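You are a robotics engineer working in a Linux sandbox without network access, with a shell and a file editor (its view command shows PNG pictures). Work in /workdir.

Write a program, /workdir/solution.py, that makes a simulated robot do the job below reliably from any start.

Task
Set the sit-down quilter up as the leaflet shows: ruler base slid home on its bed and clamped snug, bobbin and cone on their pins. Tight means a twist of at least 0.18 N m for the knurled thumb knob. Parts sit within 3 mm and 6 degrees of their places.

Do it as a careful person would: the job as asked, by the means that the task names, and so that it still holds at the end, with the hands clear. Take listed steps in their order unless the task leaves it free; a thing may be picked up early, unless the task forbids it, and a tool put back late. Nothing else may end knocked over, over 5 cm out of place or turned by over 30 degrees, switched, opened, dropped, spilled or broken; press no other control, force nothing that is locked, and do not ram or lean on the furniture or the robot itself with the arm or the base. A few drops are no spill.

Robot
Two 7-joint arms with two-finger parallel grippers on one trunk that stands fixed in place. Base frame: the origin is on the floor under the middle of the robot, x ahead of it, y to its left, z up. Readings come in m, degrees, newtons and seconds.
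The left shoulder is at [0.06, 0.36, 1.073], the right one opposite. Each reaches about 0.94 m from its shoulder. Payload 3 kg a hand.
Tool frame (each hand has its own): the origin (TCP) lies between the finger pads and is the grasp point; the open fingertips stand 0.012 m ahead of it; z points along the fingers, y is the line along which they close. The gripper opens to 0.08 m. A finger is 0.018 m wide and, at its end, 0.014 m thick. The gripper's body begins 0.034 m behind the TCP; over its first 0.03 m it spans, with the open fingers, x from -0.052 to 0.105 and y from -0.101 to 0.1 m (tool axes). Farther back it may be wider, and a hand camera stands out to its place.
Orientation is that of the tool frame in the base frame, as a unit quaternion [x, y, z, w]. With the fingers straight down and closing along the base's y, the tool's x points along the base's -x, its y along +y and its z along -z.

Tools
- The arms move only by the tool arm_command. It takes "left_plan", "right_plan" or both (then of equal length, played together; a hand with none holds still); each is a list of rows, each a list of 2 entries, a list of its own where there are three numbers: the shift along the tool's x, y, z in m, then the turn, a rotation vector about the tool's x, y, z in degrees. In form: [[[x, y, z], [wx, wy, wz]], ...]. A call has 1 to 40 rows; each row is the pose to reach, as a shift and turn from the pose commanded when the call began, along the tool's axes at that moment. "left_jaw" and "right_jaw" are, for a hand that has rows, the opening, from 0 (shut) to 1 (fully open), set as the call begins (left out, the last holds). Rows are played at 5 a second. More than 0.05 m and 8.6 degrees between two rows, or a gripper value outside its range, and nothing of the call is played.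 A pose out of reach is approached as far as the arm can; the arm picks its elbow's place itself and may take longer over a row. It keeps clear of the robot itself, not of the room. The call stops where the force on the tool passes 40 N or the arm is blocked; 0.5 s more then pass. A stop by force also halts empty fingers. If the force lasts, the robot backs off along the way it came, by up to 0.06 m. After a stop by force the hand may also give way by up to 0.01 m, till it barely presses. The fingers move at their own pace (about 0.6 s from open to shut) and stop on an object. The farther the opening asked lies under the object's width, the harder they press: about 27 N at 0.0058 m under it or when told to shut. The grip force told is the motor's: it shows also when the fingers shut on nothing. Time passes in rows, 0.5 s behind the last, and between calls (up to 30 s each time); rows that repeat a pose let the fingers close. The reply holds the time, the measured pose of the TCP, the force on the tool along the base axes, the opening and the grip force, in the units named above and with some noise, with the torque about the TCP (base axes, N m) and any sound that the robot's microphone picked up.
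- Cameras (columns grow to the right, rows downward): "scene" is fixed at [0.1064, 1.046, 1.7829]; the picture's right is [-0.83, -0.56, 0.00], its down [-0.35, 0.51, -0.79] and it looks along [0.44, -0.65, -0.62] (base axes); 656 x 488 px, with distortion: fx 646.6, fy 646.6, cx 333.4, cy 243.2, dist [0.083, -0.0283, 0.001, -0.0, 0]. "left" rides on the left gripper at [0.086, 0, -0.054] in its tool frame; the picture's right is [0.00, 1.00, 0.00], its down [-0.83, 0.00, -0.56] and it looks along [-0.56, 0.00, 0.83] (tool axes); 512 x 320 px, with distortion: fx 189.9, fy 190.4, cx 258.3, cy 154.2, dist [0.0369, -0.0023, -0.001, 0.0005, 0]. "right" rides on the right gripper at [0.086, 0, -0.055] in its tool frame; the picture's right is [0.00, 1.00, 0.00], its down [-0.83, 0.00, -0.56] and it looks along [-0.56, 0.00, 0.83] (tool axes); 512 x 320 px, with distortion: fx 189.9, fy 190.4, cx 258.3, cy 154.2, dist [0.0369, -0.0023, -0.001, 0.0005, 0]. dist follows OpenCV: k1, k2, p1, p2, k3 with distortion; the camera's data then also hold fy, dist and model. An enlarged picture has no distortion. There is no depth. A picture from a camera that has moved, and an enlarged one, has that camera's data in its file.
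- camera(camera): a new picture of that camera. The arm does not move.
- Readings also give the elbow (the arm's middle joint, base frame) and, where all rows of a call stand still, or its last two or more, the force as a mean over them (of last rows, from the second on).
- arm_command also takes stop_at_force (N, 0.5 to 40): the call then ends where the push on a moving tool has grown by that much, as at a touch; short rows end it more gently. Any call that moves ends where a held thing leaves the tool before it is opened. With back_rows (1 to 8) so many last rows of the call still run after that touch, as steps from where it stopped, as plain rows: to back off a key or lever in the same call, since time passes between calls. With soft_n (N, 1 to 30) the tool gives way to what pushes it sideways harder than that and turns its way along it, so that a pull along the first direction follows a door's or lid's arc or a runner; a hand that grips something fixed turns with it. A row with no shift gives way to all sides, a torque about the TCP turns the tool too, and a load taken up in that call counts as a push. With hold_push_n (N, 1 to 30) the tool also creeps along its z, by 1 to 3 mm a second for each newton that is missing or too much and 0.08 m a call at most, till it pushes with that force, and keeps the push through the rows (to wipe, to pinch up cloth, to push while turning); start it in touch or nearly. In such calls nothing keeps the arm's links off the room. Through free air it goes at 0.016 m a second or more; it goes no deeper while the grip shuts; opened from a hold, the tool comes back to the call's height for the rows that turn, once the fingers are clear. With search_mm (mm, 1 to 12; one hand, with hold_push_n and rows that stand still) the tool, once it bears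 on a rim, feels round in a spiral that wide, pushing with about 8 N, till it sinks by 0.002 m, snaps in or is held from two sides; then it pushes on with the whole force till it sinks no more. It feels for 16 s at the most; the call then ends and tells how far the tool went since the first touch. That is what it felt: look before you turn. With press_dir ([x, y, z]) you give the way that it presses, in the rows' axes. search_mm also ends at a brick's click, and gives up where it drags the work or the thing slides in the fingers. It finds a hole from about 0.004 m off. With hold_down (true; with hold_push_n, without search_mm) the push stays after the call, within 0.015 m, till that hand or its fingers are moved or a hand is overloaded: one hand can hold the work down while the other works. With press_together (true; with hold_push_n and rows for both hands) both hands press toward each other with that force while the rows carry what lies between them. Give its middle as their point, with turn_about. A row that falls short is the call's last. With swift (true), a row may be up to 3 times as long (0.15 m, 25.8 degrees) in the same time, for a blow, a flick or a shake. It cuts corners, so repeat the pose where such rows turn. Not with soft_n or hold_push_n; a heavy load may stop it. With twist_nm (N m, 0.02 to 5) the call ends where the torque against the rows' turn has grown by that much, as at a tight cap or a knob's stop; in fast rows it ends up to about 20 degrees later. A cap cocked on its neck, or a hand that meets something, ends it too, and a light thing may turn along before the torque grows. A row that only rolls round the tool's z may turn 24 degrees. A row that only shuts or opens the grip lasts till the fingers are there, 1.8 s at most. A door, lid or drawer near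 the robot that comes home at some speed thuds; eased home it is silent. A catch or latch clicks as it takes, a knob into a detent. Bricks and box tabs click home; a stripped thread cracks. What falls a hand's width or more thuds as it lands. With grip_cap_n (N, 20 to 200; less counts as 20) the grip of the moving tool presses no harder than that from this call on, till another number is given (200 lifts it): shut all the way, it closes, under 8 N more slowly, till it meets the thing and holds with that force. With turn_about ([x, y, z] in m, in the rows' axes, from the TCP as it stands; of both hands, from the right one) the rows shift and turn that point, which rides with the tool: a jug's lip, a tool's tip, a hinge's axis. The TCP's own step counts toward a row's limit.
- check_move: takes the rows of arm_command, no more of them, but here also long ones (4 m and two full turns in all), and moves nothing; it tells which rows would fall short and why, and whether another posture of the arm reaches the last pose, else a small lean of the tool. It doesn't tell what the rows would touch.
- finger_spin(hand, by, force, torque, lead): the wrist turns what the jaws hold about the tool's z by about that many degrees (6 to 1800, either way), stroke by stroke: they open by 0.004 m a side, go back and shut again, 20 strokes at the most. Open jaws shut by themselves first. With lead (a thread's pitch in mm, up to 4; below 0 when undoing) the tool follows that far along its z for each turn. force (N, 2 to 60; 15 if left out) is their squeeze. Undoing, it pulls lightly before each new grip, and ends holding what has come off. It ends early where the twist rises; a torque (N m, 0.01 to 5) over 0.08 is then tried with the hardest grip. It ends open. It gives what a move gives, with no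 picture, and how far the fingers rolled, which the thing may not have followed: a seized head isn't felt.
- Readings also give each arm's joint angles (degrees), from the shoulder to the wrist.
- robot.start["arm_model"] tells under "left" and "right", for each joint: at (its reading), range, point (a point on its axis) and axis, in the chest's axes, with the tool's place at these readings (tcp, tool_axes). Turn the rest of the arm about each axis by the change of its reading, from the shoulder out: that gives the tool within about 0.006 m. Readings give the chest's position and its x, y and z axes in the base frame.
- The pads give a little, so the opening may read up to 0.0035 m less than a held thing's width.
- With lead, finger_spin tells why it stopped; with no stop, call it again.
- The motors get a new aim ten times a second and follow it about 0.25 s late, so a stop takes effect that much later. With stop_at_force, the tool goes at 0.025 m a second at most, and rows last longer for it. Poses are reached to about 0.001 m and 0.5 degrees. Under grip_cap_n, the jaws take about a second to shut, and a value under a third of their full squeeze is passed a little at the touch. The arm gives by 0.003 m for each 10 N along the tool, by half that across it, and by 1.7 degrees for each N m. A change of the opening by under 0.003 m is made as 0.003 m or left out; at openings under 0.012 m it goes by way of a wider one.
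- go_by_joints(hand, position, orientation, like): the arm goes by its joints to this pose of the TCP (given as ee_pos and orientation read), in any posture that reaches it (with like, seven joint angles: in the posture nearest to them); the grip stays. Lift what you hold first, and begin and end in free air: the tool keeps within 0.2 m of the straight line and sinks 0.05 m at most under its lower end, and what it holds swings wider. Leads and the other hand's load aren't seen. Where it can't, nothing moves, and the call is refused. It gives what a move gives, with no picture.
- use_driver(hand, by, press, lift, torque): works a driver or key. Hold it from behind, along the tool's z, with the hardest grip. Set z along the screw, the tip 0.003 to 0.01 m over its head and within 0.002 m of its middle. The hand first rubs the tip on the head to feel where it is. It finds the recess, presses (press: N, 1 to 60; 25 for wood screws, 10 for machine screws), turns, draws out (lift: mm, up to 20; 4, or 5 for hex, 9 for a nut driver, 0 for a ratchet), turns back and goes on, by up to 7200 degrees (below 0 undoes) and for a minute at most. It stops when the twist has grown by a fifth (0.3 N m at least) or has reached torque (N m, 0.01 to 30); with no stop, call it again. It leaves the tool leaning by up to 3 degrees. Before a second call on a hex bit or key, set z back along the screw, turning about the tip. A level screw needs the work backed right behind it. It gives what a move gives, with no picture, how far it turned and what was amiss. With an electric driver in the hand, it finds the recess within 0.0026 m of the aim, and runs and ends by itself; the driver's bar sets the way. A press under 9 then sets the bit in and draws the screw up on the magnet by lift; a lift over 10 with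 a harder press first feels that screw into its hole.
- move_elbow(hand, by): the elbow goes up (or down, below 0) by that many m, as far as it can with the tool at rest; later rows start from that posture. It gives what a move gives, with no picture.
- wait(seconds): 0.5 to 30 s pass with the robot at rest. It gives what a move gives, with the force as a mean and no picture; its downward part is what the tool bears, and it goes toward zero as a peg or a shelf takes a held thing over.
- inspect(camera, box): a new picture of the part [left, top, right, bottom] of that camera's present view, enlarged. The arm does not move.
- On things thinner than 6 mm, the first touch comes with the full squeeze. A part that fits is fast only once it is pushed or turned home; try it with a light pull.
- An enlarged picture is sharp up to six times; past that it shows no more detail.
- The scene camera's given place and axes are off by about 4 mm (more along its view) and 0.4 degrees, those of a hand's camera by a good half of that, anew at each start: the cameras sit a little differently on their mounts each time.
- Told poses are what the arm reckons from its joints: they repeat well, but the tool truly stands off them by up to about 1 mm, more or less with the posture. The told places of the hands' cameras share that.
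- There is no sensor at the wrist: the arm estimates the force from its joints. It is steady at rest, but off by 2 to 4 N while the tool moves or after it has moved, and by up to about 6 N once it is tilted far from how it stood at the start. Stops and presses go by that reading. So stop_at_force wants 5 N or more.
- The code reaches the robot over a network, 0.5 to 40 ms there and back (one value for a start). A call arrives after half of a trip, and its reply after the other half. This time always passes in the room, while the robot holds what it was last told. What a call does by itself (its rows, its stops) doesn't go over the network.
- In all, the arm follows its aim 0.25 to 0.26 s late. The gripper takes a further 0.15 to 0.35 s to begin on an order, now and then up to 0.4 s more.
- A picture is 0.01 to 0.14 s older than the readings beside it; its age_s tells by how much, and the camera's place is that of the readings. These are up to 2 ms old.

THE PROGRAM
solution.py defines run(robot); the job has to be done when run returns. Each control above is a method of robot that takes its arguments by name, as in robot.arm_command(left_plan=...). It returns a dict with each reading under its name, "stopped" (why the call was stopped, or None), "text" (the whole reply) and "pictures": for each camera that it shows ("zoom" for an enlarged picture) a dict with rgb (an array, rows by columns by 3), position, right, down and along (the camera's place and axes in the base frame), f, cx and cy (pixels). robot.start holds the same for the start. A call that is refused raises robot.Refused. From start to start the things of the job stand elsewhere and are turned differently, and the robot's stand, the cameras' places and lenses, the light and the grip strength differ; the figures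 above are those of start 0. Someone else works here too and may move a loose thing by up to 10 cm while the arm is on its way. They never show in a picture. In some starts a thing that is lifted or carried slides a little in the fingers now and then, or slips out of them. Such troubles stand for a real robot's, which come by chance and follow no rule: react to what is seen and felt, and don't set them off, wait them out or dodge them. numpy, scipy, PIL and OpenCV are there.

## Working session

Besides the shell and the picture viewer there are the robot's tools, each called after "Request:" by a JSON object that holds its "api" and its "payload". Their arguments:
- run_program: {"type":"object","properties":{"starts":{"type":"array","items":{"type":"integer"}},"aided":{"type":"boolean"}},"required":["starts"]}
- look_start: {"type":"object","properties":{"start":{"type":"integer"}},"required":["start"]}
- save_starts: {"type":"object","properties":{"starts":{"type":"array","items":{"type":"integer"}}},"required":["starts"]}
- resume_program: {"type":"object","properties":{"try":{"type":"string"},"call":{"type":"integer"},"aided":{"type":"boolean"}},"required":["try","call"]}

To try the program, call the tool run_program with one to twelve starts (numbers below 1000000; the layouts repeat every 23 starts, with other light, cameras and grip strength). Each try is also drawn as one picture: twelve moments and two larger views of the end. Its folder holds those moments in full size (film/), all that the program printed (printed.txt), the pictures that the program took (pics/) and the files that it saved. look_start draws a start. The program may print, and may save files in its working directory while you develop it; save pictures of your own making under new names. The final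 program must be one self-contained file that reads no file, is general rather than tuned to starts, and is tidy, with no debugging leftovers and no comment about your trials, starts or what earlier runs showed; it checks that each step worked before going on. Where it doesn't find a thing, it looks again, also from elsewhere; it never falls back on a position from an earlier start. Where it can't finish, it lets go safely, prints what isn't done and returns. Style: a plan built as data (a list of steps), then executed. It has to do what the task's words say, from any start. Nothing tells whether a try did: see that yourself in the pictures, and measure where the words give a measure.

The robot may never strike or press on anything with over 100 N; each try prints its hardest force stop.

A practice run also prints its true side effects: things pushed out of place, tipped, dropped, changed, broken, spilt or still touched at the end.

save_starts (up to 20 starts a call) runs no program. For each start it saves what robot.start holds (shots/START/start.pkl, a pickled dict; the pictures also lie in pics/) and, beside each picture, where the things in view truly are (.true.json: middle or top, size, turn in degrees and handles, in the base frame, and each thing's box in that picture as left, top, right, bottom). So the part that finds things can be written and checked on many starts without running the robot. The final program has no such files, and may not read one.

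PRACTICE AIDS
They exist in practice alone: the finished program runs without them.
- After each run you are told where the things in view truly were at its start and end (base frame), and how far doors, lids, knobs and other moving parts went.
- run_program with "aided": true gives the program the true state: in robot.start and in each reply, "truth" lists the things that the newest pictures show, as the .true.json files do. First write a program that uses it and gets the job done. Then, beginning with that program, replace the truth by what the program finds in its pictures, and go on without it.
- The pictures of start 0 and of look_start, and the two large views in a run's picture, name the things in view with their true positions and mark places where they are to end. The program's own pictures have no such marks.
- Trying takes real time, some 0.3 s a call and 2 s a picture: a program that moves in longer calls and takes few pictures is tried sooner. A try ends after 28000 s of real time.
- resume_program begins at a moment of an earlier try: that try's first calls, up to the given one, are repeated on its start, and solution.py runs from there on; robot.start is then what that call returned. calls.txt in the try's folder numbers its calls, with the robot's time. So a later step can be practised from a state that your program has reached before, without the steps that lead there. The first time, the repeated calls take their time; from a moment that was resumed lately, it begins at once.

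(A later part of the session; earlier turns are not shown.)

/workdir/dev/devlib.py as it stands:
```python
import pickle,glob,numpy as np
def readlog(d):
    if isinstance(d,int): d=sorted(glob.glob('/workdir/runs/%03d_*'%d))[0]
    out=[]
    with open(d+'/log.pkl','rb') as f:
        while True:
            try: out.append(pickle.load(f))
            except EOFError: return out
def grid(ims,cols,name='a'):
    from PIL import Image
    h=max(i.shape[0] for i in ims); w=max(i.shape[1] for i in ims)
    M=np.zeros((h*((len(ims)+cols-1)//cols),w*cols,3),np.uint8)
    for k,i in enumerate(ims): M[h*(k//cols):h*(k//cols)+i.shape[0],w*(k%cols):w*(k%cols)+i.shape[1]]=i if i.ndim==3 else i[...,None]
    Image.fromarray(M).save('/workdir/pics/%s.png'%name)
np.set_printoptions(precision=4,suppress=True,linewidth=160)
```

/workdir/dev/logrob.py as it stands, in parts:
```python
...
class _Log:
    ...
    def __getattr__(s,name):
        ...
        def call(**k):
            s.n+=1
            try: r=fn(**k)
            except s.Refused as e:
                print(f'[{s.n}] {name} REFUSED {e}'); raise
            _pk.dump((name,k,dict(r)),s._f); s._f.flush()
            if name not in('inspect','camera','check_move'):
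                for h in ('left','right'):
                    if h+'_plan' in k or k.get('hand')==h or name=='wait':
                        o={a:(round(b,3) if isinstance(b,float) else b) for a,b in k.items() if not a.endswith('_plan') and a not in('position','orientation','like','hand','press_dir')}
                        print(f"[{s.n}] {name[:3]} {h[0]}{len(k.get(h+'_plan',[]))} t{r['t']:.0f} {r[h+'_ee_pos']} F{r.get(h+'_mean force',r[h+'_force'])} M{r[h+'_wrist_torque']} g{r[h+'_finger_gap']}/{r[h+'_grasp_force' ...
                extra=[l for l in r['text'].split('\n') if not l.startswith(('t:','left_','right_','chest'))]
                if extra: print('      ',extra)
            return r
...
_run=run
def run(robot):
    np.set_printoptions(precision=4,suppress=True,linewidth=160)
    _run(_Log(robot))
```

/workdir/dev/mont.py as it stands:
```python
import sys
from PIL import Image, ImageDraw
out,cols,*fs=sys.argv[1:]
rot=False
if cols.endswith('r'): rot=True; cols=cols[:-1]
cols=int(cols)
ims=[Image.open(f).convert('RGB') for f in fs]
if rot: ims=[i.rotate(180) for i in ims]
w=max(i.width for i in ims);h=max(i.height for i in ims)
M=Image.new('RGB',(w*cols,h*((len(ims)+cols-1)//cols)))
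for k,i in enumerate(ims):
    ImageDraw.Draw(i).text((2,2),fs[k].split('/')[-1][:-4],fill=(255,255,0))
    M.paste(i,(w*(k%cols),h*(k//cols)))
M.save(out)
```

Request:
{"api": "run_program", "payload": {"starts": [0,1,2,3,4,5,6,7,8,9,10,11], "aided": true}}

```text
start 0: the program ran to its end; ended at 4 s after 14 calls; force stops 0; side effects: none; picture: runs/007_start0/film.png
truly, at the start (base frame, m): slotted ruler base middle [0.759, 0.491, 0.783], turned 82.0 degrees; clamp jaw middle [0.649, 0.255, 0.761], turned -62.0 degrees; thrust washer middle [0.68, 0.195, 0.758], turned -62.0 degrees; brass bobbin middle [0.618, 0.018, 0.745], turned -83.0 degrees; quilting thread cone middle [0.682, -0.239, 0.79], turned 164.0 degrees; knurled thumb knob middle [0.704, 0.149, 0.772], turned -62.0 degrees
truly, at the end (base frame, m): slotted ruler base middle [0.759, 0.491, 0.783], turned 82.0 degrees; clamp jaw middle [0.649, 0.255, 0.761], turned -62.0 degrees; thrust washer middle [0.68, 0.195, 0.758], turned -62.0 degrees; brass bobbin middle [0.618, 0.018, 0.745], turned -83.0 degrees; quilting thread cone middle [0.682, -0.239, 0.79], turned 164.0 degrees; knurled thumb knob middle [0.704, 0.149, 0.772], turned -62.0 degrees; small ribbed board middle [0.675, 0.206, 0.75], turned -62.0 degrees
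[5] arm l5 t2 [0.6201,0.2798,1.1402] F[-0.1,-0.1,-0.9] M[0.03,0.02,0.15] g0.0801/0.1 q[3,1,6,107,0,72,8]  
       ["left joints allow a turn about the tool's z of: [210.0, -110.0]"]
5 left 1.6 [0.6201, 0.2798, 1.1402] err [ 0.1 -0.2  0.2] 0.1 F [-0.1, -0.1, -0.9] M [0.03, 0.02, 0.15] gap 0.0801 0.1 q [2.6, 1.0, 5.5, 107.1, -0.1, 72.1, 8.2] 
[6] arm l1 t2 [0.6197,0.2797,1.1396] F[0.0,0.0,-1.6] M[0.07,0.03,0.18] g0.0801/0.0 q[3,1,6,107,0,72,8]  
       ["left joints allow a turn about the tool's z of: [210.0, -110.0]"]
6 left 2.2 [0.6197, 0.2797, 1.1396] err [-0.3 -0.3 -0.4] 0.0 F [0.0, 0.0, -1.6] M [0.07, 0.03, 0.18] gap 0.0801 0.0 q [2.6, 0.8, 5.5, 107.4, -0.1, 71.8, 8.2] 
[7] arm r3 t3 [0.6195,-0.2209,1.1406] F[-0.5,0.6,-1.6] M[0.02,-0.05,-0.07] g0.0801/0.0 q[13,3,1,105,0,73,14]  
       ["right joints allow a turn about the tool's z of: [100.0, -220.0]"]
7 right 3.4 [0.6195, -0.2209, 1.1406] err [-0.5 -0.9  0.6] 0.2 F [-0.5, 0.6, -1.6] M [0.02, -0.05, -0.07] gap 0.0801 0.0 q [13.3, 2.9, 0.6, 104.7, 0.1, 72.6, 13.8] 
[8] arm r1 t4 [0.62,-0.2193,1.1395] F[0.4,0.0,-1.3] M[-0.12,-0.01,-0.07] g0.0801/0.1 q[13,3,1,105,0,72,14]  
       ["right joints allow a turn about the tool's z of: [100.0, -220.0]"]
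8 right 4.1 [0.62, -0.2193, 1.1395] err [ 0.   0.7 -0.5] 0.0 F [0.4, 0.0, -1.3] M [-0.12, -0.01, -0.07] gap 0.0801 0.1 q [13.4, 2.9, 0.7, 104.7, 0.0, 72.4, 14.1]

start 1: the program ran to its end; ended at 3 s after 14 calls; force stops 0; side effects: none; picture: runs/007_start1/film.png
truly, at the start (base frame, m): slotted ruler base middle [0.756, 0.345, 0.783], turned 94.0 degrees; clamp jaw middle [0.662, 0.142, 0.761], turned -112.0 degrees; thrust washer middle [0.636, 0.08, 0.758], turned -112.0 degrees; brass bobbin middle [0.552, -0.088, 0.745], turned 14.0 degrees; quilting thread cone middle [0.646, -0.347, 0.79], turned 140.0 degrees; knurled thumb knob middle [0.616, 0.032, 0.772], turned -112.0 degrees; small ribbed board middle [0.641, 0.091, 0.75], turned -112.0 degrees
truly, at the end (base frame, m): slotted ruler base middle [0.756, 0.345, 0.783], turned 94.0 degrees; clamp jaw middle [0.662, 0.142, 0.761], turned -112.0 degrees; thrust washer middle [0.636, 0.08, 0.758], turned -112.0 degrees; brass bobbin middle [0.552, -0.088, 0.745], turned 14.0 degrees; quilting thread cone middle [0.646, -0.347, 0.79], turned 140.0 degrees; knurled thumb knob middle [0.616, 0.032, 0.772], turned -112.0 degrees; small ribbed board middle [0.641, 0.091, 0.75], turned -112.0 degrees
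[5] arm l3 t1 [0.6203,0.28,1.1406] F[0.3,-2.6,-0.8] M[0.34,-0.1,0.11] g0.0799/0.1 q[6,1,2,107,0,72,8]  
       ["left joints allow a turn about the tool's z of: [210.0, -110.0]"]
5 left 1.2 [0.6203, 0.28, 1.1406] err [0.3 0.  0.6] 0.3 F [0.3, -2.6, -0.8] M [0.34, -0.1, 0.11] gap 0.0799 0.1 q [6.3, 0.9, 1.8, 107.0, 0.2, 72.1, 8.0] 
[6] arm l1 t2 [0.62,0.2802,1.139] F[-0.3,-3.0,-0.2] M[0.41,-0.14,0.12] g0.0799/0.1 q[6,1,2,108,0,72,8]  
       ["left joints allow a turn about the tool's z of: [210.0, -110.0]"]
6 left 1.9 [0.62, 0.2802, 1.139] err [ 0.   0.2 -1. ] 0.4 F [-0.3, -3.0, -0.2] M [0.41, -0.14, 0.12] gap 0.0799 0.1 q [6.4, 0.7, 1.9, 107.6, -0.4, 71.5, 8.4] 
[7] arm r1 t3 [0.6198,-0.2198,1.1404] F[1.1,0.0,0.2] M[0.13,0.03,0.28] g0.0799/0.1 q[9,3,5,105,0,72,14]  
       ["right joints allow a turn about the tool's z of: [100.0, -220.0]"]
7 right 2.6 [0.6198, -0.2198, 1.1404] err [-0.2  0.2  0.4] 0.2 F [1.1, 0.0, 0.2] M [0.13, 0.03, 0.28] gap 0.0799 0.1 q [8.8, 2.9, 5.3, 104.7, -0.2, 72.4, 14.2] 
[8] arm r1 t3 [0.62,-0.2199,1.14] F[1.7,0.3,-0.7] M[0.13,0.05,0.2] g0.0799/0.1 q[9,3,5,105,0,72,14]  
       ["right joints allow a turn about the tool's z of: [100.0, -220.0]"]
8 right 3.4 [0.62, -0.2199, 1.14] err [0.  0.1 0. ] 0.2 F [1.7, 0.3, -0.7] M [0.13, 0.05, 0.2] gap 0.0799 0.1 q [8.8, 2.8, 5.3, 104.8, -0.2, 72.3, 14.1]

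start 2: the program ran to its end; ended at 4 s after 14 calls; force stops 0; side effects: none; picture: runs/007_start2/film.png
truly, at the start (base frame, m): slotted ruler base middle [0.698, 0.376, 0.783], turned 108.0 degrees; clamp jaw middle [0.616, 0.066, 0.761], turned -92.0 degrees; thrust washer middle [0.613, -0.001, 0.758], turned -92.0 degrees; brass bobbin middle [0.722, 0.202, 0.745], turned 143.0 degrees; quilting thread cone middle [0.809, -0.448, 0.79], turned 24.0 degrees; knurled thumb knob middle [0.611, -0.052, 0.772], turned -92.0 degrees
truly, at the end (base frame, m): slotted ruler base middle [0.698, 0.376, 0.783], turned 108.0 degrees; clamp jaw middle [0.616, 0.066, 0.761], turned -92.0 degrees; thrust washer middle [0.613, -0.001, 0.758], turned -92.0 degrees; brass bobbin middle [0.722, 0.202, 0.745], turned 143.0 degrees; quilting thread cone middle [0.809, -0.448, 0.79], turned 24.0 degrees; knurled thumb knob middle [0.611, -0.052, 0.772], turned -92.0 degrees
[5] arm l2 t1 [0.6198,0.28,1.1396] F[-1.3,0.4,-0.4] M[-0.15,-0.1,0.17] g0.08/0.1 q[5,1,4,108,0,72,8]  
       ["left joints allow a turn about the tool's z of: [210.0, -110.0]"]
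5 left 1.1 [0.6198, 0.28, 1.1396] err [-0.2  0.  -0.4] 0.3 F [-1.3, 0.4, -0.4] M [-0.15, -0.1, 0.17] gap 0.08 0.1 q [4.6, 0.6, 3.5, 107.6, 0.0, 71.6, 8.1] 
[6] arm l1 t2 [0.6197,0.28,1.1405] F[-1.2,0.5,-0.3] M[-0.13,-0.11,0.2] g0.08/0.0 q[5,1,4,107,0,72,8]  
       ["left joints allow a turn about the tool's z of: [210.0, -110.0]"]
6 left 1.9 [0.6197, 0.28, 1.1405] err [-0.3  0.   0.5] 0.3 F [-1.2, 0.5, -0.3] M [-0.13, -0.11, 0.2] gap 0.08 0.0 q [4.6, 1.0, 3.5, 106.9, 0.0, 72.4, 8.2] 
[7] arm r3 t3 [0.6201,-0.22,1.14] F[-0.4,-1.2,-1.2] M[0.04,0.07,-0.05] g0.08/0.1 q[7,3,8,104,0,73,14]  
       ["right joints allow a turn about the tool's z of: [100.0, -220.0]"]
7 right 3.0 [0.6201, -0.22, 1.14] err [0.1 0.  0. ] 0.3 F [-0.4, -1.2, -1.2] M [0.04, 0.07, -0.05] gap 0.08 0.1 q [6.6, 3.1, 7.6, 104.4, -0.5, 72.7, 14.4] 
[8] arm r1 t4 [0.62,-0.2199,1.1398] F[-0.2,-1.2,-1.5] M[0.03,0.12,0.01] g0.08/0.1 q[7,3,8,105,0,72,14]  
       ["right joints allow a turn about the tool's z of: [100.0, -220.0]"]
8 right 3.7 [0.62, -0.2199, 1.1398] err [ 0.   0.1 -0.2] 0.0 F [-0.2, -1.2, -1.5] M [0.03, 0.12, 0.01] gap 0.08 0.1 q [6.6, 2.9, 7.6, 104.7, -0.4, 72.4, 14.4]

start 3: the program ran to its end; ended at 4 s after 14 calls; force stops 0; side effects: none; picture: runs/007_start3/film.png
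truly, at the start (base frame, m): slotted ruler base middle [0.764, 0.395, 0.783], turned 86.0 degrees; clamp jaw middle [0.606, 0.16, 0.761], turned -72.0 degrees; thrust washer middle [0.626, 0.096, 0.758], turned -72.0 degrees; brass bobbin middle [0.854, 0.052, 0.745], turned 144.0 degrees; quilting thread cone middle [0.616, -0.08, 0.79], turned -76.0 degrees; knurled thumb knob middle [0.642, 0.046, 0.772], turned -72.0 degrees
truly, at the end (base frame, m): slotted ruler base middle [0.764, 0.395, 0.783], turned 86.0 degrees; clamp jaw middle [0.606, 0.16, 0.761], turned -72.0 degrees; thrust washer middle [0.626, 0.096, 0.758], turned -72.0 degrees; brass bobbin middle [0.854, 0.052, 0.745], turned 144.0 degrees; quilting thread cone middle [0.616, -0.08, 0.79], turned -76.0 degrees; knurled thumb knob middle [0.642, 0.046, 0.772], turned -72.0 degrees; small ribbed board middle [0.623, 0.107, 0.75], turned -72.0 degrees
[5] arm l3 t1 [0.6199,0.2795,1.1399] F[-1.5,4.5,-2.0] M[-0.58,-0.15,0.02] g0.08/0.1 q[-1,1,9,107,0,72,8]  
       ["left joints allow a turn about the tool's z of: [210.0, -110.0]"]
5 left 1.2 [0.6199, 0.2795, 1.1399] err [-0.1 -0.5 -0.1] 0.1 F [-1.5, 4.5, -2.0] M [-0.58, -0.15, 0.02] gap 0.08 0.1 q [-0.8, 0.9, 9.1, 107.2, -0.3, 72.0, 8.4] 
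[6] arm l1 t2 [0.6198,0.28,1.14] F[-2.0,1.5,-1.8] M[-0.18,-0.31,-0.08] g0.08/0.1 q[-1,1,9,107,0,72,8]  
       ["left joints allow a turn about the tool's z of: [210.0, -110.0]"]
6 left 1.9 [0.6198, 0.28, 1.14] err [-0.2  0.   0. ] 0.0 F [-2.0, 1.5, -1.8] M [-0.18, -0.31, -0.08] gap 0.08 0.1 q [-0.8, 0.8, 9.0, 107.3, -0.1, 71.8, 8.2] 
[7] arm r3 t3 [0.6201,-0.2203,1.1401] F[-0.7,1.4,0.1] M[-0.21,0.02,-0.07] g0.08/0.0 q[12,3,2,105,0,72,14]  
       ["right joints allow a turn about the tool's z of: [100.0, -220.0]"]
7 right 3.0 [0.6201, -0.2203, 1.1401] err [ 0.1 -0.3  0.1] 0.2 F [-0.7, 1.4, 0.1] M [-0.21, 0.02, -0.07] gap 0.08 0.0 q [12.1, 2.8, 1.9, 104.9, 0.0, 72.2, 13.9] 
[8] arm r1 t4 [0.6202,-0.2201,1.1399] F[-0.5,0.7,-0.3] M[-0.09,0.0,-0.09] g0.08/0.0 q[12,3,2,105,0,72,14]  
       ["right joints allow a turn about the tool's z of: [100.0, -220.0]"]
8 right 3.7 [0.6202, -0.2201, 1.1399] err [ 0.2 -0.1 -0.1] 0.0 F [-0.5, 0.7, -0.3] M [-0.09, 0.0, -0.09] gap 0.08 0.0 q [12.1, 2.9, 2.0, 104.7, -0.1, 72.4, 14.1]

start 4: the program ran to its end; ended at 5 s after 14 calls; force stops 0; side effects: none; picture: runs/007_start4/film.png
truly, at the start (base frame, m): slotted ruler base middle [0.697, 0.375, 0.783], turned 75.0 degrees; clamp jaw middle [0.685, 0.118, 0.761], turned -96.0 degrees; thrust washer middle [0.678, 0.051, 0.758], turned -96.0 degrees; brass bobbin middle [0.734, 0.205, 0.745], turned -132.0 degrees; quilting thread cone middle [0.584, -0.389, 0.79], turned 124.0 degrees; knurled thumb knob middle [0.673, -0.001, 0.772], turned -96.0 degrees
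truly, at the end (base frame, m): slotted ruler base middle [0.697, 0.375, 0.783], turned 75.0 degrees; clamp jaw middle [0.685, 0.118, 0.761], turned -96.0 degrees; thrust washer middle [0.678, 0.051, 0.758], turned -96.0 degrees; brass bobbin middle [0.734, 0.205, 0.745], turned -132.0 degrees; quilting thread cone middle [0.584, -0.389, 0.79], turned 124.0 degrees; knurled thumb knob middle [0.673, -0.001, 0.772], turned -96.0 degrees
[5] arm l4 t2 [0.6202,0.2802,1.1406] F[-0.1,0.5,0.3] M[-0.02,-0.12,0.0] g0.0801/0.1 q[9,1,-1,107,0,72,8]  
       ["left joints allow a turn about the tool's z of: [210.0, -110.0]"]
5 left 1.6 [0.6202, 0.2802, 1.1406] err [0.2 0.2 0.6] 0.2 F [-0.1, 0.5, 0.3] M [-0.02, -0.12, 0.0] gap 0.0801 0.1 q [9.4, 0.9, -1.3, 107.1, 0.1, 72.0, 7.9] 
[6] arm l1 t2 [0.6195,0.2799,1.1395] F[0.2,0.9,0.4] M[-0.01,-0.05,-0.04] g0.0801/0.0 q[9,1,-1,107,0,72,8]  
       ["left joints allow a turn about the tool's z of: [210.0, -110.0]"]
6 left 2.3 [0.6195, 0.2799, 1.1395] err [-0.5 -0.1 -0.5] 0.1 F [0.2, 0.9, 0.4] M [-0.01, -0.05, -0.04] gap 0.0801 0.0 q [9.4, 0.8, -1.3, 107.4, 0.0, 71.8, 8.1] 
[7] arm r4 t4 [0.6201,-0.22,1.1406] F[-2.1,-1.2,-0.4] M[0.18,-0.26,-0.12] g0.0801/0.1 q[5,3,9,104,0,73,14]  
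       ["right joints allow a turn about the tool's z of: [100.0, -220.0]"]
7 right 3.6 [0.6201, -0.22, 1.1406] err [0.1 0.  0.6] 0.3 F [-2.1, -1.2, -0.4] M [0.18, -0.26, -0.12] gap 0.0801 0.1 q [5.0, 3.1, 9.3, 104.3, -0.5, 72.8, 14.4] 
[8] arm r1 t4 [0.6201,-0.2201,1.1397] F[-1.6,-1.5,-1.6] M[0.13,-0.17,-0.15] g0.0801/0.0 q[5,3,9,105,0,72,14]  
       ["right joints allow a turn about the tool's z of: [100.0, -220.0]"]
8 right 4.4 [0.6201, -0.2201, 1.1397] err [ 0.1 -0.1 -0.3] 0.1 F [-1.6, -1.5, -1.6] M [0.13, -0.17, -0.15] gap 0.0801 0.0 q [5.0, 3.0, 9.3, 104.6, -0.5, 72.5, 14.5]

start 5: the program ran to its end; ended at 5 s after 14 calls; force stops 0; side effects: none; picture: runs/007_start5/film.png
truly, at the start (base frame, m): slotted ruler base middle [0.701, 0.585, 0.783], turned 121.0 degrees; clamp jaw middle [0.624, 0.322, 0.761], turned -108.0 degrees; thrust washer middle [0.604, 0.258, 0.758], turned -108.0 degrees; brass bobbin middle [0.592, 0.121, 0.745], turned -121.0 degrees; quilting thread cone middle [0.837, -0.152, 0.79], turned 61.0 degrees; knurled thumb knob middle [0.588, 0.208, 0.772], turned -108.0 degrees
truly, at the end (base frame, m): slotted ruler base middle [0.701, 0.585, 0.783], turned 121.0 degrees; clamp jaw middle [0.624, 0.322, 0.761], turned -108.0 degrees; thrust washer middle [0.604, 0.258, 0.758], turned -108.0 degrees; brass bobbin middle [0.592, 0.121, 0.745], turned -121.0 degrees; quilting thread cone middle [0.837, -0.152, 0.79], turned 61.0 degrees; knurled thumb knob middle [0.588, 0.208, 0.772], turned -108.0 degrees; small ribbed board middle [0.608, 0.269, 0.75], turned -108.0 degrees; black plug middle [0.608, -0.358, 0.747], turned 90.0 degrees; black lead middle [0.708, -0.4, 0.743]
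[5] arm l5 t2 [0.6207,0.2794,1.1403] F[-0.1,-1.5,-1.6] M[0.16,0.04,-0.12] g0.08/0.1 q[6,1,2,107,0,72,8]  
       ["left joints allow a turn about the tool's z of: [210.0, -110.0]"]
5 left 1.6 [0.6207, 0.2794, 1.1403] err [ 0.7 -0.6  0.3] 0.2 F [-0.1, -1.5, -1.6] M [0.16, 0.04, -0.12] gap 0.08 0.1 q [6.1, 1.1, 2.1, 106.9, -0.1, 72.2, 8.2] 
[6] arm l1 t2 [0.6197,0.2804,1.1396] F[-0.3,-0.9,-2.2] M[0.07,0.04,-0.07] g0.08/0.1 q[6,1,2,107,0,72,8]  
       ["left joints allow a turn about the tool's z of: [210.0, -110.0]"]
6 left 2.3 [0.6197, 0.2804, 1.1396] err [-0.3  0.4 -0.4] 0.0 F [-0.3, -0.9, -2.2] M [0.07, 0.04, -0.07] gap 0.08 0.1 q [6.1, 0.8, 2.0, 107.4, 0.0, 71.9, 8.1] 
[7] arm r5 t4 [0.6193,-0.2201,1.1398] F[-2.1,4.1,0.7] M[-0.38,-0.28,0.0] g0.08/0.1 q[17,3,-3,105,0,72,14]  
       ["right joints allow a turn about the tool's z of: [100.0, -220.0]"]
7 right 3.8 [0.6193, -0.2201, 1.1398] err [-0.7 -0.1 -0.2] 0.3 F [-2.1, 4.1, 0.7] M [-0.38, -0.28, 0.0] gap 0.08 0.1 q [16.6, 2.8, -2.7, 104.9, 0.4, 72.2, 13.6] 
[8] arm r1 t4 [0.6207,-0.2197,1.1399] F[-1.8,3.5,-1.0] M[-0.35,-0.22,-0.07] g0.08/0.1 q[17,3,-3,105,0,72,14]  
       ["right joints allow a turn about the tool's z of: [100.0, -220.0]"]
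8 right 4.5 [0.6207, -0.2197, 1.1399] err [ 0.7  0.3 -0.1] 0.3 F [-1.8, 3.5, -1.0] M [-0.35, -0.22, -0.07] gap 0.08 0.1 q [16.7, 3.0, -2.7, 104.6, 0.2, 72.4, 14.4]

start 6: the program ran to its end; ended at 4 s after 14 calls; force stops 0; side effects: none; picture: runs/007_start6/film.png
truly, at the start (base frame, m): slotted ruler base middle [0.746, 0.361, 0.783], turned 68.0 degrees; clamp jaw middle [0.654, 0.119, 0.761], turned -91.0 degrees; thrust washer middle [0.653, 0.052, 0.758], turned -91.0 degrees; brass bobbin middle [0.704, -0.074, 0.745], turned -74.0 degrees; quilting thread cone middle [0.792, -0.384, 0.79], turned 44.0 degrees; knurled thumb knob middle [0.652, 0.0, 0.772], turned -91.0 degrees
truly, at the end (base frame, m): slotted ruler base middle [0.746, 0.361, 0.783], turned 68.0 degrees; clamp jaw middle [0.654, 0.119, 0.761], turned -91.0 degrees; thrust washer middle [0.653, 0.052, 0.758], turned -91.0 degrees; brass bobbin middle [0.704, -0.074, 0.745], turned -74.0 degrees; quilting thread cone middle [0.792, -0.384, 0.79], turned 44.0 degrees; knurled thumb knob middle [0.652, 0.0, 0.772], turned -91.0 degrees; small ribbed board middle [0.653, 0.064, 0.75], turned -91.0 degrees
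[5] arm l2 t1 [0.6198,0.2799,1.1414] F[1.0,-0.7,1.2] M[0.02,0.0,0.1] g0.08/0.0 q[3,1,5,107,0,72,8]  
       ["left joints allow a turn about the tool's z of: [210.0, -110.0]"]
5 left 1.0 [0.6198, 0.2799, 1.1414] err [-0.2 -0.1  1.4] 0.1 F [1.0, -0.7, 1.2] M [0.02, 0.0, 0.1] gap 0.08 0.0 q [2.8, 0.8, 5.3, 107.1, 0.0, 72.0, 8.2] 
[6] arm l1 t2 [0.6203,0.2803,1.1385] F[1.2,-0.1,0.8] M[0.0,0.02,0.14] g0.08/0.1 q[3,1,5,108,0,72,8]  
       ["left joints allow a turn about the tool's z of: [210.0, -110.0]"]
6 left 1.7 [0.6203, 0.2803, 1.1385] err [ 0.3  0.3 -1.5] 0.1 F [1.2, -0.1, 0.8] M [0.0, 0.02, 0.14] gap 0.08 0.1 q [2.8, 0.8, 5.3, 107.5, -0.1, 71.6, 8.2] 
[7] arm r4 t3 [0.6197,-0.2198,1.1408] F[0.1,-0.6,1.3] M[-0.03,-0.02,0.18] g0.08/0.1 q[7,3,8,104,0,73,14]  
       ["right joints allow a turn about the tool's z of: [100.0, -220.0]"]
7 right 3.0 [0.6197, -0.2198, 1.1408] err [-0.3  0.2  0.8] 0.2 F [0.1, -0.6, 1.3] M [-0.03, -0.02, 0.18] gap 0.08 0.1 q [6.7, 3.0, 7.6, 104.5, -0.5, 72.7, 14.4] 
[8] arm r1 t4 [0.6206,-0.2198,1.139] F[0.1,-0.7,1.4] M[0.17,0.15,0.2] g0.08/0.0 q[7,3,8,105,0,72,14]  
       ["right joints allow a turn about the tool's z of: [100.0, -220.0]"]
8 right 3.7 [0.6206, -0.2198, 1.139] err [ 0.6  0.2 -1. ] 0.0 F [0.1, -0.7, 1.4] M [0.17, 0.15, 0.2] gap 0.08 0.0 q [6.7, 3.0, 7.5, 104.8, -0.4, 72.2, 14.4]

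start 7: the program ran to its end; ended at 4 s after 14 calls; force stops 0; side effects: none; picture: runs/007_start7/film.png
truly, at the start (base frame, m): slotted ruler base middle [0.719, 0.347, 0.783], turned 87.0 degrees; clamp jaw middle [0.58, 0.118, 0.761], turned -90.0 degrees; thrust washer middle [0.58, 0.051, 0.758], turned -90.0 degrees; brass bobbin middle [0.701, 0.048, 0.745], turned 52.0 degrees; quilting thread cone middle [0.594, -0.092, 0.79], turned -127.0 degrees; knurled thumb knob middle [0.58, -0.001, 0.772], turned -90.0 degrees
truly, at the end (base frame, m): slotted ruler base middle [0.719, 0.347, 0.783], turned 87.0 degrees; clamp jaw middle [0.58, 0.118, 0.761], turned -90.0 degrees; thrust washer middle [0.58, 0.051, 0.758], turned -90.0 degrees; brass bobbin middle [0.701, 0.048, 0.745], turned 52.0 degrees; quilting thread cone middle [0.594, -0.092, 0.79], turned -127.0 degrees; knurled thumb knob middle [0.58, -0.001, 0.772], turned -90.0 degrees
[5] arm l3 t1 [0.6199,0.2803,1.1401] F[1.9,0.4,0.7] M[0.0,0.17,-0.03] g0.0799/0.1 q[4,1,4,107,0,72,8]  
       ["left joints allow a turn about the tool's z of: [210.0, -110.0]"]
5 left 1.3 [0.6199, 0.2803, 1.1401] err [-0.1  0.3  0.1] 0.2 F [1.9, 0.4, 0.7] M [0.0, 0.17, -0.03] gap 0.0799 0.1 q [4.5, 0.8, 3.7, 107.2, -0.2, 72.0, 8.3] 
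[6] arm l1 t2 [0.6199,0.2799,1.1399] F[-0.8,0.0,1.1] M[0.01,-0.08,-0.02] g0.0799/0.2 q[4,1,4,107,0,72,8]  
       ["left joints allow a turn about the tool's z of: [210.0, -110.0]"]
6 left 2.0 [0.6199, 0.2799, 1.1399] err [-0.1 -0.1 -0.1] 0.0 F [-0.8, 0.0, 1.1] M [0.01, -0.08, -0.02] gap 0.0799 0.2 q [4.5, 0.8, 3.7, 107.3, -0.1, 71.9, 8.2] 
[7] arm r2 t3 [0.6197,-0.2204,1.14] F[-1.9,1.1,1.5] M[0.1,-0.13,0.11] g0.0799/0.0 q[9,3,5,105,0,72,14]  
       ["right joints allow a turn about the tool's z of: [100.0, -220.0]"]
7 right 3.0 [0.6197, -0.2204, 1.14] err [-0.3 -0.4  0. ] 0.1 F [-1.9, 1.1, 1.5] M [0.1, -0.13, 0.11] gap 0.0799 0.0 q [8.8, 2.9, 5.3, 104.8, -0.3, 72.5, 14.2] 
[8] arm r1 t4 [0.6203,-0.2191,1.1399] F[-1.9,0.4,0.7] M[0.06,-0.09,0.01] g0.0799/0.1 q[9,3,5,105,0,72,14]  
       ["right joints allow a turn about the tool's z of: [100.0, -220.0]"]
8 right 3.7 [0.6203, -0.2191, 1.1399] err [ 0.3  0.9 -0.1] 0.1 F [-1.9, 0.4, 0.7] M [0.06, -0.09, 0.01] gap 0.0799 0.1 q [8.9, 3.0, 5.3, 104.6, -0.3, 72.5, 14.3]

start 8: the program ran to its end; ended at 4 s after 14 calls; force stops 0; side effects: none; picture: runs/007_start8/film.png
truly, at the start (base frame, m): slotted ruler base middle [0.84, 0.322, 0.783], turned 98.0 degrees; clamp jaw middle [0.736, 0.057, 0.761], turned -113.0 degrees; thrust washer middle [0.71, -0.005, 0.758], turned -113.0 degrees; brass bobbin middle [0.787, -0.15, 0.745], turned -37.0 degrees; quilting thread cone middle [0.787, -0.46, 0.79], turned -38.0 degrees; knurled thumb knob middle [0.689, -0.053, 0.772], turned -113.0 degrees
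truly, at the end (base frame, m): slotted ruler base middle [0.84, 0.322, 0.783], turned 98.0 degrees; clamp jaw middle [0.736, 0.057, 0.761], turned -113.0 degrees; thrust washer middle [0.71, -0.005, 0.758], turned -113.0 degrees; brass bobbin middle [0.787, -0.15, 0.745], turned -37.0 degrees; quilting thread cone middle [0.787, -0.46, 0.79], turned -38.0 degrees; knurled thumb knob middle [0.689, -0.053, 0.772], turned -113.0 degrees
[5] arm l3 t1 [0.6203,0.2801,1.1408] F[1.6,0.0,1.1] M[0.05,0.2,-0.03] g0.08/0.1 q[6,1,2,107,0,72,8]  
       ["left joints allow a turn about the tool's z of: [210.0, -110.0]"]
5 left 1.2 [0.6203, 0.2801, 1.1408] err [0.3 0.1 0.8] 0.3 F [1.6, 0.0, 1.1] M [0.05, 0.2, -0.03] gap 0.08 0.1 q [6.0, 1.0, 2.1, 107.0, 0.2, 72.1, 8.0] 
[6] arm l1 t2 [0.6196,0.28,1.1398] F[1.5,0.0,1.2] M[0.01,0.25,-0.01] g0.08/0.0 q[6,1,2,107,0,72,8]  
       ["left joints allow a turn about the tool's z of: [210.0, -110.0]"]
6 left 1.9 [0.6196, 0.28, 1.1398] err [-0.4  0.  -0.2] 0.1 F [1.5, 0.0, 1.2] M [0.01, 0.25, -0.01] gap 0.08 0.0 q [6.0, 0.8, 2.1, 107.3, 0.1, 71.9, 8.1] 
[7] arm r4 t3 [0.6197,-0.2201,1.1405] F[-0.1,0.5,-1.9] M[-0.04,-0.06,-0.12] g0.08/0.0 q[9,3,6,105,0,73,14]  
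       ["right joints allow a turn about the tool's z of: [100.0, -220.0]"]
7 right 3.2 [0.6197, -0.2201, 1.1405] err [-0.3 -0.1  0.5] 0.2 F [-0.1, 0.5, -1.9] M [-0.04, -0.06, -0.12] gap 0.08 0.0 q [8.6, 2.9, 5.6, 104.6, -0.4, 72.6, 14.3] 
[8] arm r1 t4 [0.6199,-0.2197,1.1392] F[-0.2,-0.7,-1.2] M[0.05,-0.07,-0.08] g0.08/0.1 q[9,3,6,105,0,72,14]  
       ["right joints allow a turn about the tool's z of: [100.0, -220.0]"]
8 right 3.9 [0.6199, -0.2197, 1.1392] err [-0.1  0.3 -0.8] 0.0 F [-0.2, -0.7, -1.2] M [0.05, -0.07, -0.08] gap 0.08 0.1 q [8.6, 2.9, 5.6, 104.8, -0.3, 72.3, 14.2]

start 9: the program ran to its end; ended at 4 s after 14 calls; force stops 0; side effects: none; picture: runs/007_start9/film.png
truly, at the start (base frame, m): slotted ruler base middle [0.671, 0.244, 0.783], turned 89.0 degrees; clamp jaw middle [0.592, 0.061, 0.761], turned -90.0 degrees; thrust washer middle [0.592, -0.006, 0.758], turned -90.0 degrees; brass bobbin middle [0.683, -0.105, 0.745], turned 2.0 degrees; quilting thread cone middle [0.618, -0.141, 0.79], turned 21.0 degrees; knurled thumb knob middle [0.592, -0.058, 0.772], turned -90.0 degrees
truly, at the end (base frame, m): slotted ruler base middle [0.671, 0.244, 0.783], turned 89.0 degrees; clamp jaw middle [0.592, 0.061, 0.761], turned -90.0 degrees; thrust washer middle [0.592, -0.006, 0.758], turned -90.0 degrees; brass bobbin middle [0.683, -0.105, 0.745], turned 2.0 degrees; quilting thread cone middle [0.618, -0.141, 0.79], turned 21.0 degrees; knurled thumb knob middle [0.592, -0.058, 0.772], turned -90.0 degrees
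[5] arm l3 t1 [0.6201,0.2797,1.1398] F[0.0,-0.7,1.0] M[0.3,0.02,-0.01] g0.08/0.0 q[5,1,3,107,0,72,8]  
       ["left joints allow a turn about the tool's z of: [210.0, -110.0]"]
5 left 1.2 [0.6201, 0.2797, 1.1398] err [ 0.1 -0.3 -0.2] 0.2 F [0.0, -0.7, 1.0] M [0.3, 0.02, -0.01] gap 0.08 0.0 q [4.9, 0.8, 3.3, 107.3, 0.0, 71.8, 8.1] 
[6] arm l1 t2 [0.6202,0.2798,1.1401] F[0.2,-0.6,0.6] M[0.21,0.04,-0.05] g0.08/0.1 q[5,1,3,107,0,72,8]  
       ["left joints allow a turn about the tool's z of: [210.0, -110.0]"]
6 left 1.9 [0.6202, 0.2798, 1.1401] err [ 0.2 -0.2  0.1] 0.0 F [0.2, -0.6, 0.6] M [0.21, 0.04, -0.05] gap 0.08 0.1 q [4.9, 0.8, 3.3, 107.2, -0.1, 71.9, 8.1] 
[7] arm r3 t3 [0.6203,-0.2199,1.1396] F[-1.1,-2.0,0.6] M[0.08,-0.11,-0.06] g0.08/0.1 q[7,3,7,104,0,73,14]  
       ["right joints allow a turn about the tool's z of: [100.0, -220.0]"]
7 right 3.0 [0.6203, -0.2199, 1.1396] err [ 0.3  0.1 -0.4] 0.3 F [-1.1, -2.0, 0.6] M [0.08, -0.11, -0.06] gap 0.08 0.1 q [6.9, 3.2, 7.4, 104.4, -0.5, 72.6, 14.4] 
[8] arm r1 t4 [0.6201,-0.2202,1.1399] F[0.3,-0.6,0.4] M[0.01,0.08,-0.08] g0.08/0.1 q[7,3,7,105,0,72,14]  
       ["right joints allow a turn about the tool's z of: [100.0, -220.0]"]
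8 right 3.7 [0.6201, -0.2202, 1.1399] err [ 0.1 -0.2 -0.1] 0.1 F [0.3, -0.6, 0.4] M [0.01, 0.08, -0.08] gap 0.08 0.1 q [6.8, 3.0, 7.4, 104.7, -0.4, 72.5, 14.2]

start 10: the program ran to its end; ended at 4 s after 14 calls; force stops 0; side effects: none; picture: runs/007_start10/film.png
truly, at the start (base frame, m): slotted ruler base middle [0.675, 0.417, 0.783], turned 116.0 degrees; clamp jaw middle [0.668, 0.215, 0.761], turned -88.0 degrees; thrust washer middle [0.67, 0.148, 0.758], turned -88.0 degrees; brass bobbin middle [0.859, -0.22, 0.745], turned -133.0 degrees; quilting thread cone middle [0.688, -0.04, 0.79], turned 42.0 degrees; knurled thumb knob middle [0.672, 0.096, 0.772], turned -88.0 degrees
truly, at the end (base frame, m): slotted ruler base middle [0.675, 0.417, 0.783], turned 116.0 degrees; clamp jaw middle [0.668, 0.215, 0.761], turned -88.0 degrees; thrust washer middle [0.67, 0.148, 0.758], turned -88.0 degrees; brass bobbin middle [0.859, -0.22, 0.745], turned -133.0 degrees; quilting thread cone middle [0.688, -0.04, 0.79], turned 42.0 degrees; knurled thumb knob middle [0.672, 0.096, 0.772], turned -88.0 degrees; small ribbed board middle [0.67, 0.16, 0.75], turned -88.0 degrees
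[5] arm l4 t1 [0.6205,0.2804,1.1404] F[0.2,-0.6,-0.4] M[0.0,0.15,-0.01] g0.08/0.2 q[4,1,4,107,0,72,8]  
       ["left joints allow a turn about the tool's z of: [210.0, -110.0]"]
5 left 1.4 [0.6205, 0.2804, 1.1404] err [0.5 0.4 0.4] 0.2 F [0.2, -0.6, -0.4] M [0.0, 0.15, -0.01] gap 0.08 0.2 q [3.7, 1.1, 4.4, 106.9, -0.1, 72.2, 8.3] 
[6] arm l1 t2 [0.6194,0.2799,1.1394] F[0.4,-0.5,-0.3] M[-0.06,0.02,-0.05] g0.08/0.1 q[4,1,4,108,0,72,8]  
       ["left joints allow a turn about the tool's z of: [210.0, -110.0]"]
6 left 2.2 [0.6194, 0.2799, 1.1394] err [-0.6 -0.1 -0.6] 0.1 F [0.4, -0.5, -0.3] M [-0.06, 0.02, -0.05] gap 0.08 0.1 q [3.7, 0.7, 4.4, 107.5, 0.0, 71.8, 8.3] 
[7] arm r3 t3 [0.6202,-0.2203,1.1407] F[1.4,-0.4,1.0] M[0.06,0.1,-0.02] g0.08/0.1 q[12,3,2,105,0,72,14]  
       ["right joints allow a turn about the tool's z of: [100.0, -220.0]"]
7 right 3.3 [0.6202, -0.2203, 1.1407] err [ 0.2 -0.3  0.7] 0.1 F [1.4, -0.4, 1.0] M [0.06, 0.1, -0.02] gap 0.08 0.1 q [12.1, 2.9, 1.9, 104.6, 0.0, 72.5, 14.0] 
[8] arm r1 t4 [0.6201,-0.2201,1.1398] F[1.0,-0.6,1.2] M[0.1,0.07,0.0] g0.08/0.0 q[12,3,2,105,0,72,14]  
       ["right joints allow a turn about the tool's z of: [100.0, -220.0]"]
8 right 4.0 [0.6201, -0.2201, 1.1398] err [ 0.1 -0.1 -0.2] 0.0 F [1.0, -0.6, 1.2] M [0.1, 0.07, 0.0] gap 0.08 0.0 q [12.2, 2.9, 1.9, 104.7, -0.1, 72.4, 14.1]

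start 11: the program ran to its end; ended at 4 s after 14 calls; force stops 0; side effects: none; picture: runs/007_start11/film.png
truly, at the start (base frame, m): slotted ruler base middle [0.767, 0.369, 0.783], turned 110.0 degrees; clamp jaw middle [0.662, 0.089, 0.761], turned -88.0 degrees; thrust washer middle [0.665, 0.022, 0.758], turned -88.0 degrees; brass bobbin middle [0.879, 0.148, 0.745], turned -59.0 degrees; quilting thread cone middle [0.74, -0.37, 0.79], turned -1.0 degrees; knurled thumb knob middle [0.667, -0.03, 0.772], turned -88.0 degrees
truly, at the end (base frame, m): slotted ruler base middle [0.767, 0.369, 0.783], turned 110.0 degrees; clamp jaw middle [0.662, 0.089, 0.761], turned -88.0 degrees; thrust washer middle [0.665, 0.022, 0.758], turned -88.0 degrees; brass bobbin middle [0.879, 0.148, 0.745], turned -59.0 degrees; quilting thread cone middle [0.74, -0.37, 0.79], turned -1.0 degrees; knurled thumb knob middle [0.667, -0.03, 0.772], turned -88.0 degrees
[5] arm l3 t1 [0.6202,0.2798,1.1401] F[0.2,-0.9,-0.4] M[0.15,-0.03,-0.09] g0.08/0.1 q[8,1,0,107,0,72,8]  
       ["left joints allow a turn about the tool's z of: [210.0, -110.0]"]
5 left 1.2 [0.6202, 0.2798, 1.1401] err [ 0.2 -0.2  0.1] 0.1 F [0.2, -0.9, -0.4] M [0.15, -0.03, -0.09] gap 0.08 0.1 q [8.1, 0.9, 0.0, 107.2, 0.1, 71.9, 8.0] 
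[6] arm l1 t2 [0.6202,0.2799,1.14] F[0.0,-0.5,-0.5] M[0.13,-0.04,-0.09] g0.08/0.0 q[8,1,0,107,0,72,8]  
       ["left joints allow a turn about the tool's z of: [210.0, -110.0]"]
6 left 2.0 [0.6202, 0.2799, 1.14] err [ 0.2 -0.1  0. ] 0.0 F [0.0, -0.5, -0.5] M [0.13, -0.04, -0.09] gap 0.08 0.0 q [8.2, 0.9, 0.0, 107.2, 0.0, 71.9, 8.1] 
[7] arm r4 t3 [0.6201,-0.2196,1.14] F[-1.5,-0.3,-0.2] M[0.01,-0.02,-0.02] g0.08/0.1 q[6,3,9,104,-1,73,14]  
       ["right joints allow a turn about the tool's z of: [100.0, -220.0]"]
7 right 3.3 [0.6201, -0.2196, 1.14] err [0.1 0.4 0. ] 0.4 F [-1.5, -0.3, -0.2] M [0.01, -0.02, -0.02] gap 0.08 0.1 q [5.7, 3.1, 8.6, 104.5, -0.7, 72.6, 14.2] 
[8] arm r1 t4 [0.6202,-0.2196,1.1398] F[-1.0,0.2,0.1] M[-0.02,-0.04,0.01] g0.08/0.1 q[6,3,8,105,0,72,15]  
       ["right joints allow a turn about the tool's z of: [100.0, -220.0]"]
8 right 4.0 [0.6202, -0.2196, 1.1398] err [ 0.2  0.4 -0.2] 0.4 F [-1.0, 0.2, 0.1] M [-0.02, -0.04, 0.01] gap 0.08 0.1 q [5.7, 2.8, 8.5, 105.0, -0.5, 72.0, 14.6]
```

```bash
cd /workdir/dev; python3 - <<'E'
s=open('logrob.py').read()
s=s.replace("if not l.startswith(('t:','left_','right_','chest'))","if not l.startswith(('t:','left_','right_','chest')) and 'joints allow a turn' not in l")
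s=s.replace("""    _run(_Log(robot))""","""    import contextlib,traceback,time
    t0=time.process_time()
    with open('trace.txt','w',buffering=1) as f, contextlib.redirect_stdout(f):
        try: _run(_Log(robot))
        except Exception: traceback.print_exc(file=f)
    print('cpu %.0f'%(time.process_time()-t0), open('trace.txt').read().strip().split('\\n')[-1][:200])""")
open('logrob.py','w').write(s)
E
cat > t4.py <<'E'
from devlib import *
ims=[]
for i in (0,3,5,7):
    L=readlog(f'../runs/007_start{i}')
    ims+=[L[k][2]['pictures']['zoom']['rgb'] for k in (1,2,3)]
grid(ims[:6],3)
print(L[5][2].keys(), L[5][2]['pictures'].keys() if 'pictures' in L[5][2] else None, L[1][2].keys())
for k in (1,9,10): print({a:b for a,b in L[k][2]['pictures']['zoom'].items() if a!='rgb'},L[k][2]['pictures']['zoom']['rgb'].shape)
E
python3 t4.py
```

```text
dict_keys(['stopped', 'text', 't', 'left_ee_pos', 'left_orientation', 'left_force', 'left_wrist_torque', 'left_finger_gap', 'left_grasp_force', 'left_joint angles', 'left_elbow', 'right_ee_pos', 'right_orientation', 'right_force', 'right_wrist_torque', 'right_finger_gap', 'right_grasp_force', 'right_joint angles', 'right_elbow', "left joints allow a turn about the tool's z of", 'chest position', 'chest axes', 'truth', 'pictures']) dict_keys([]) dict_keys(['stopped', 'text', '4.69 times; it has an f, cx and cy of its own', 'truth', 'pictures'])
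{'position': array([0.5079, 0.3576, 1.1861]), 'right': array([-0.0013,  1.    , -0.001 ]), 'down': array([0.8262, 0.0016, 0.5634]), 'along': array([ 0.5634, -0.0002, -0.8262]), 'f': 889.8, 'cx': 684.8, 'cy': -201.1, 'age_s': 0.032} (320, 512, 3)
{'position': array([0.5351, 0.2797, 1.1942]), 'right': array([-0.0015,  1.    , -0.0014]), 'down': array([0.8262, 0.002 , 0.5634]), 'along': array([ 0.5634, -0.0003, -0.8262]), 'f': 195.5, 'cx': 258.8, 'cy': 154.5, 'age_s': 0.047} (320, 512, 3)
{'position': array([0.5351, 0.2797, 1.1942]), 'right': array([-0.0015,  1.    , -0.0014]), 'down': array([0.8262, 0.002 , 0.5634]), 'along': array([ 0.5634, -0.0003, -0.8262]), 'f': 387.2, 'cx': 450.8, 'cy': 267.4, 'age_s': 0.043} (320, 512, 3)
```

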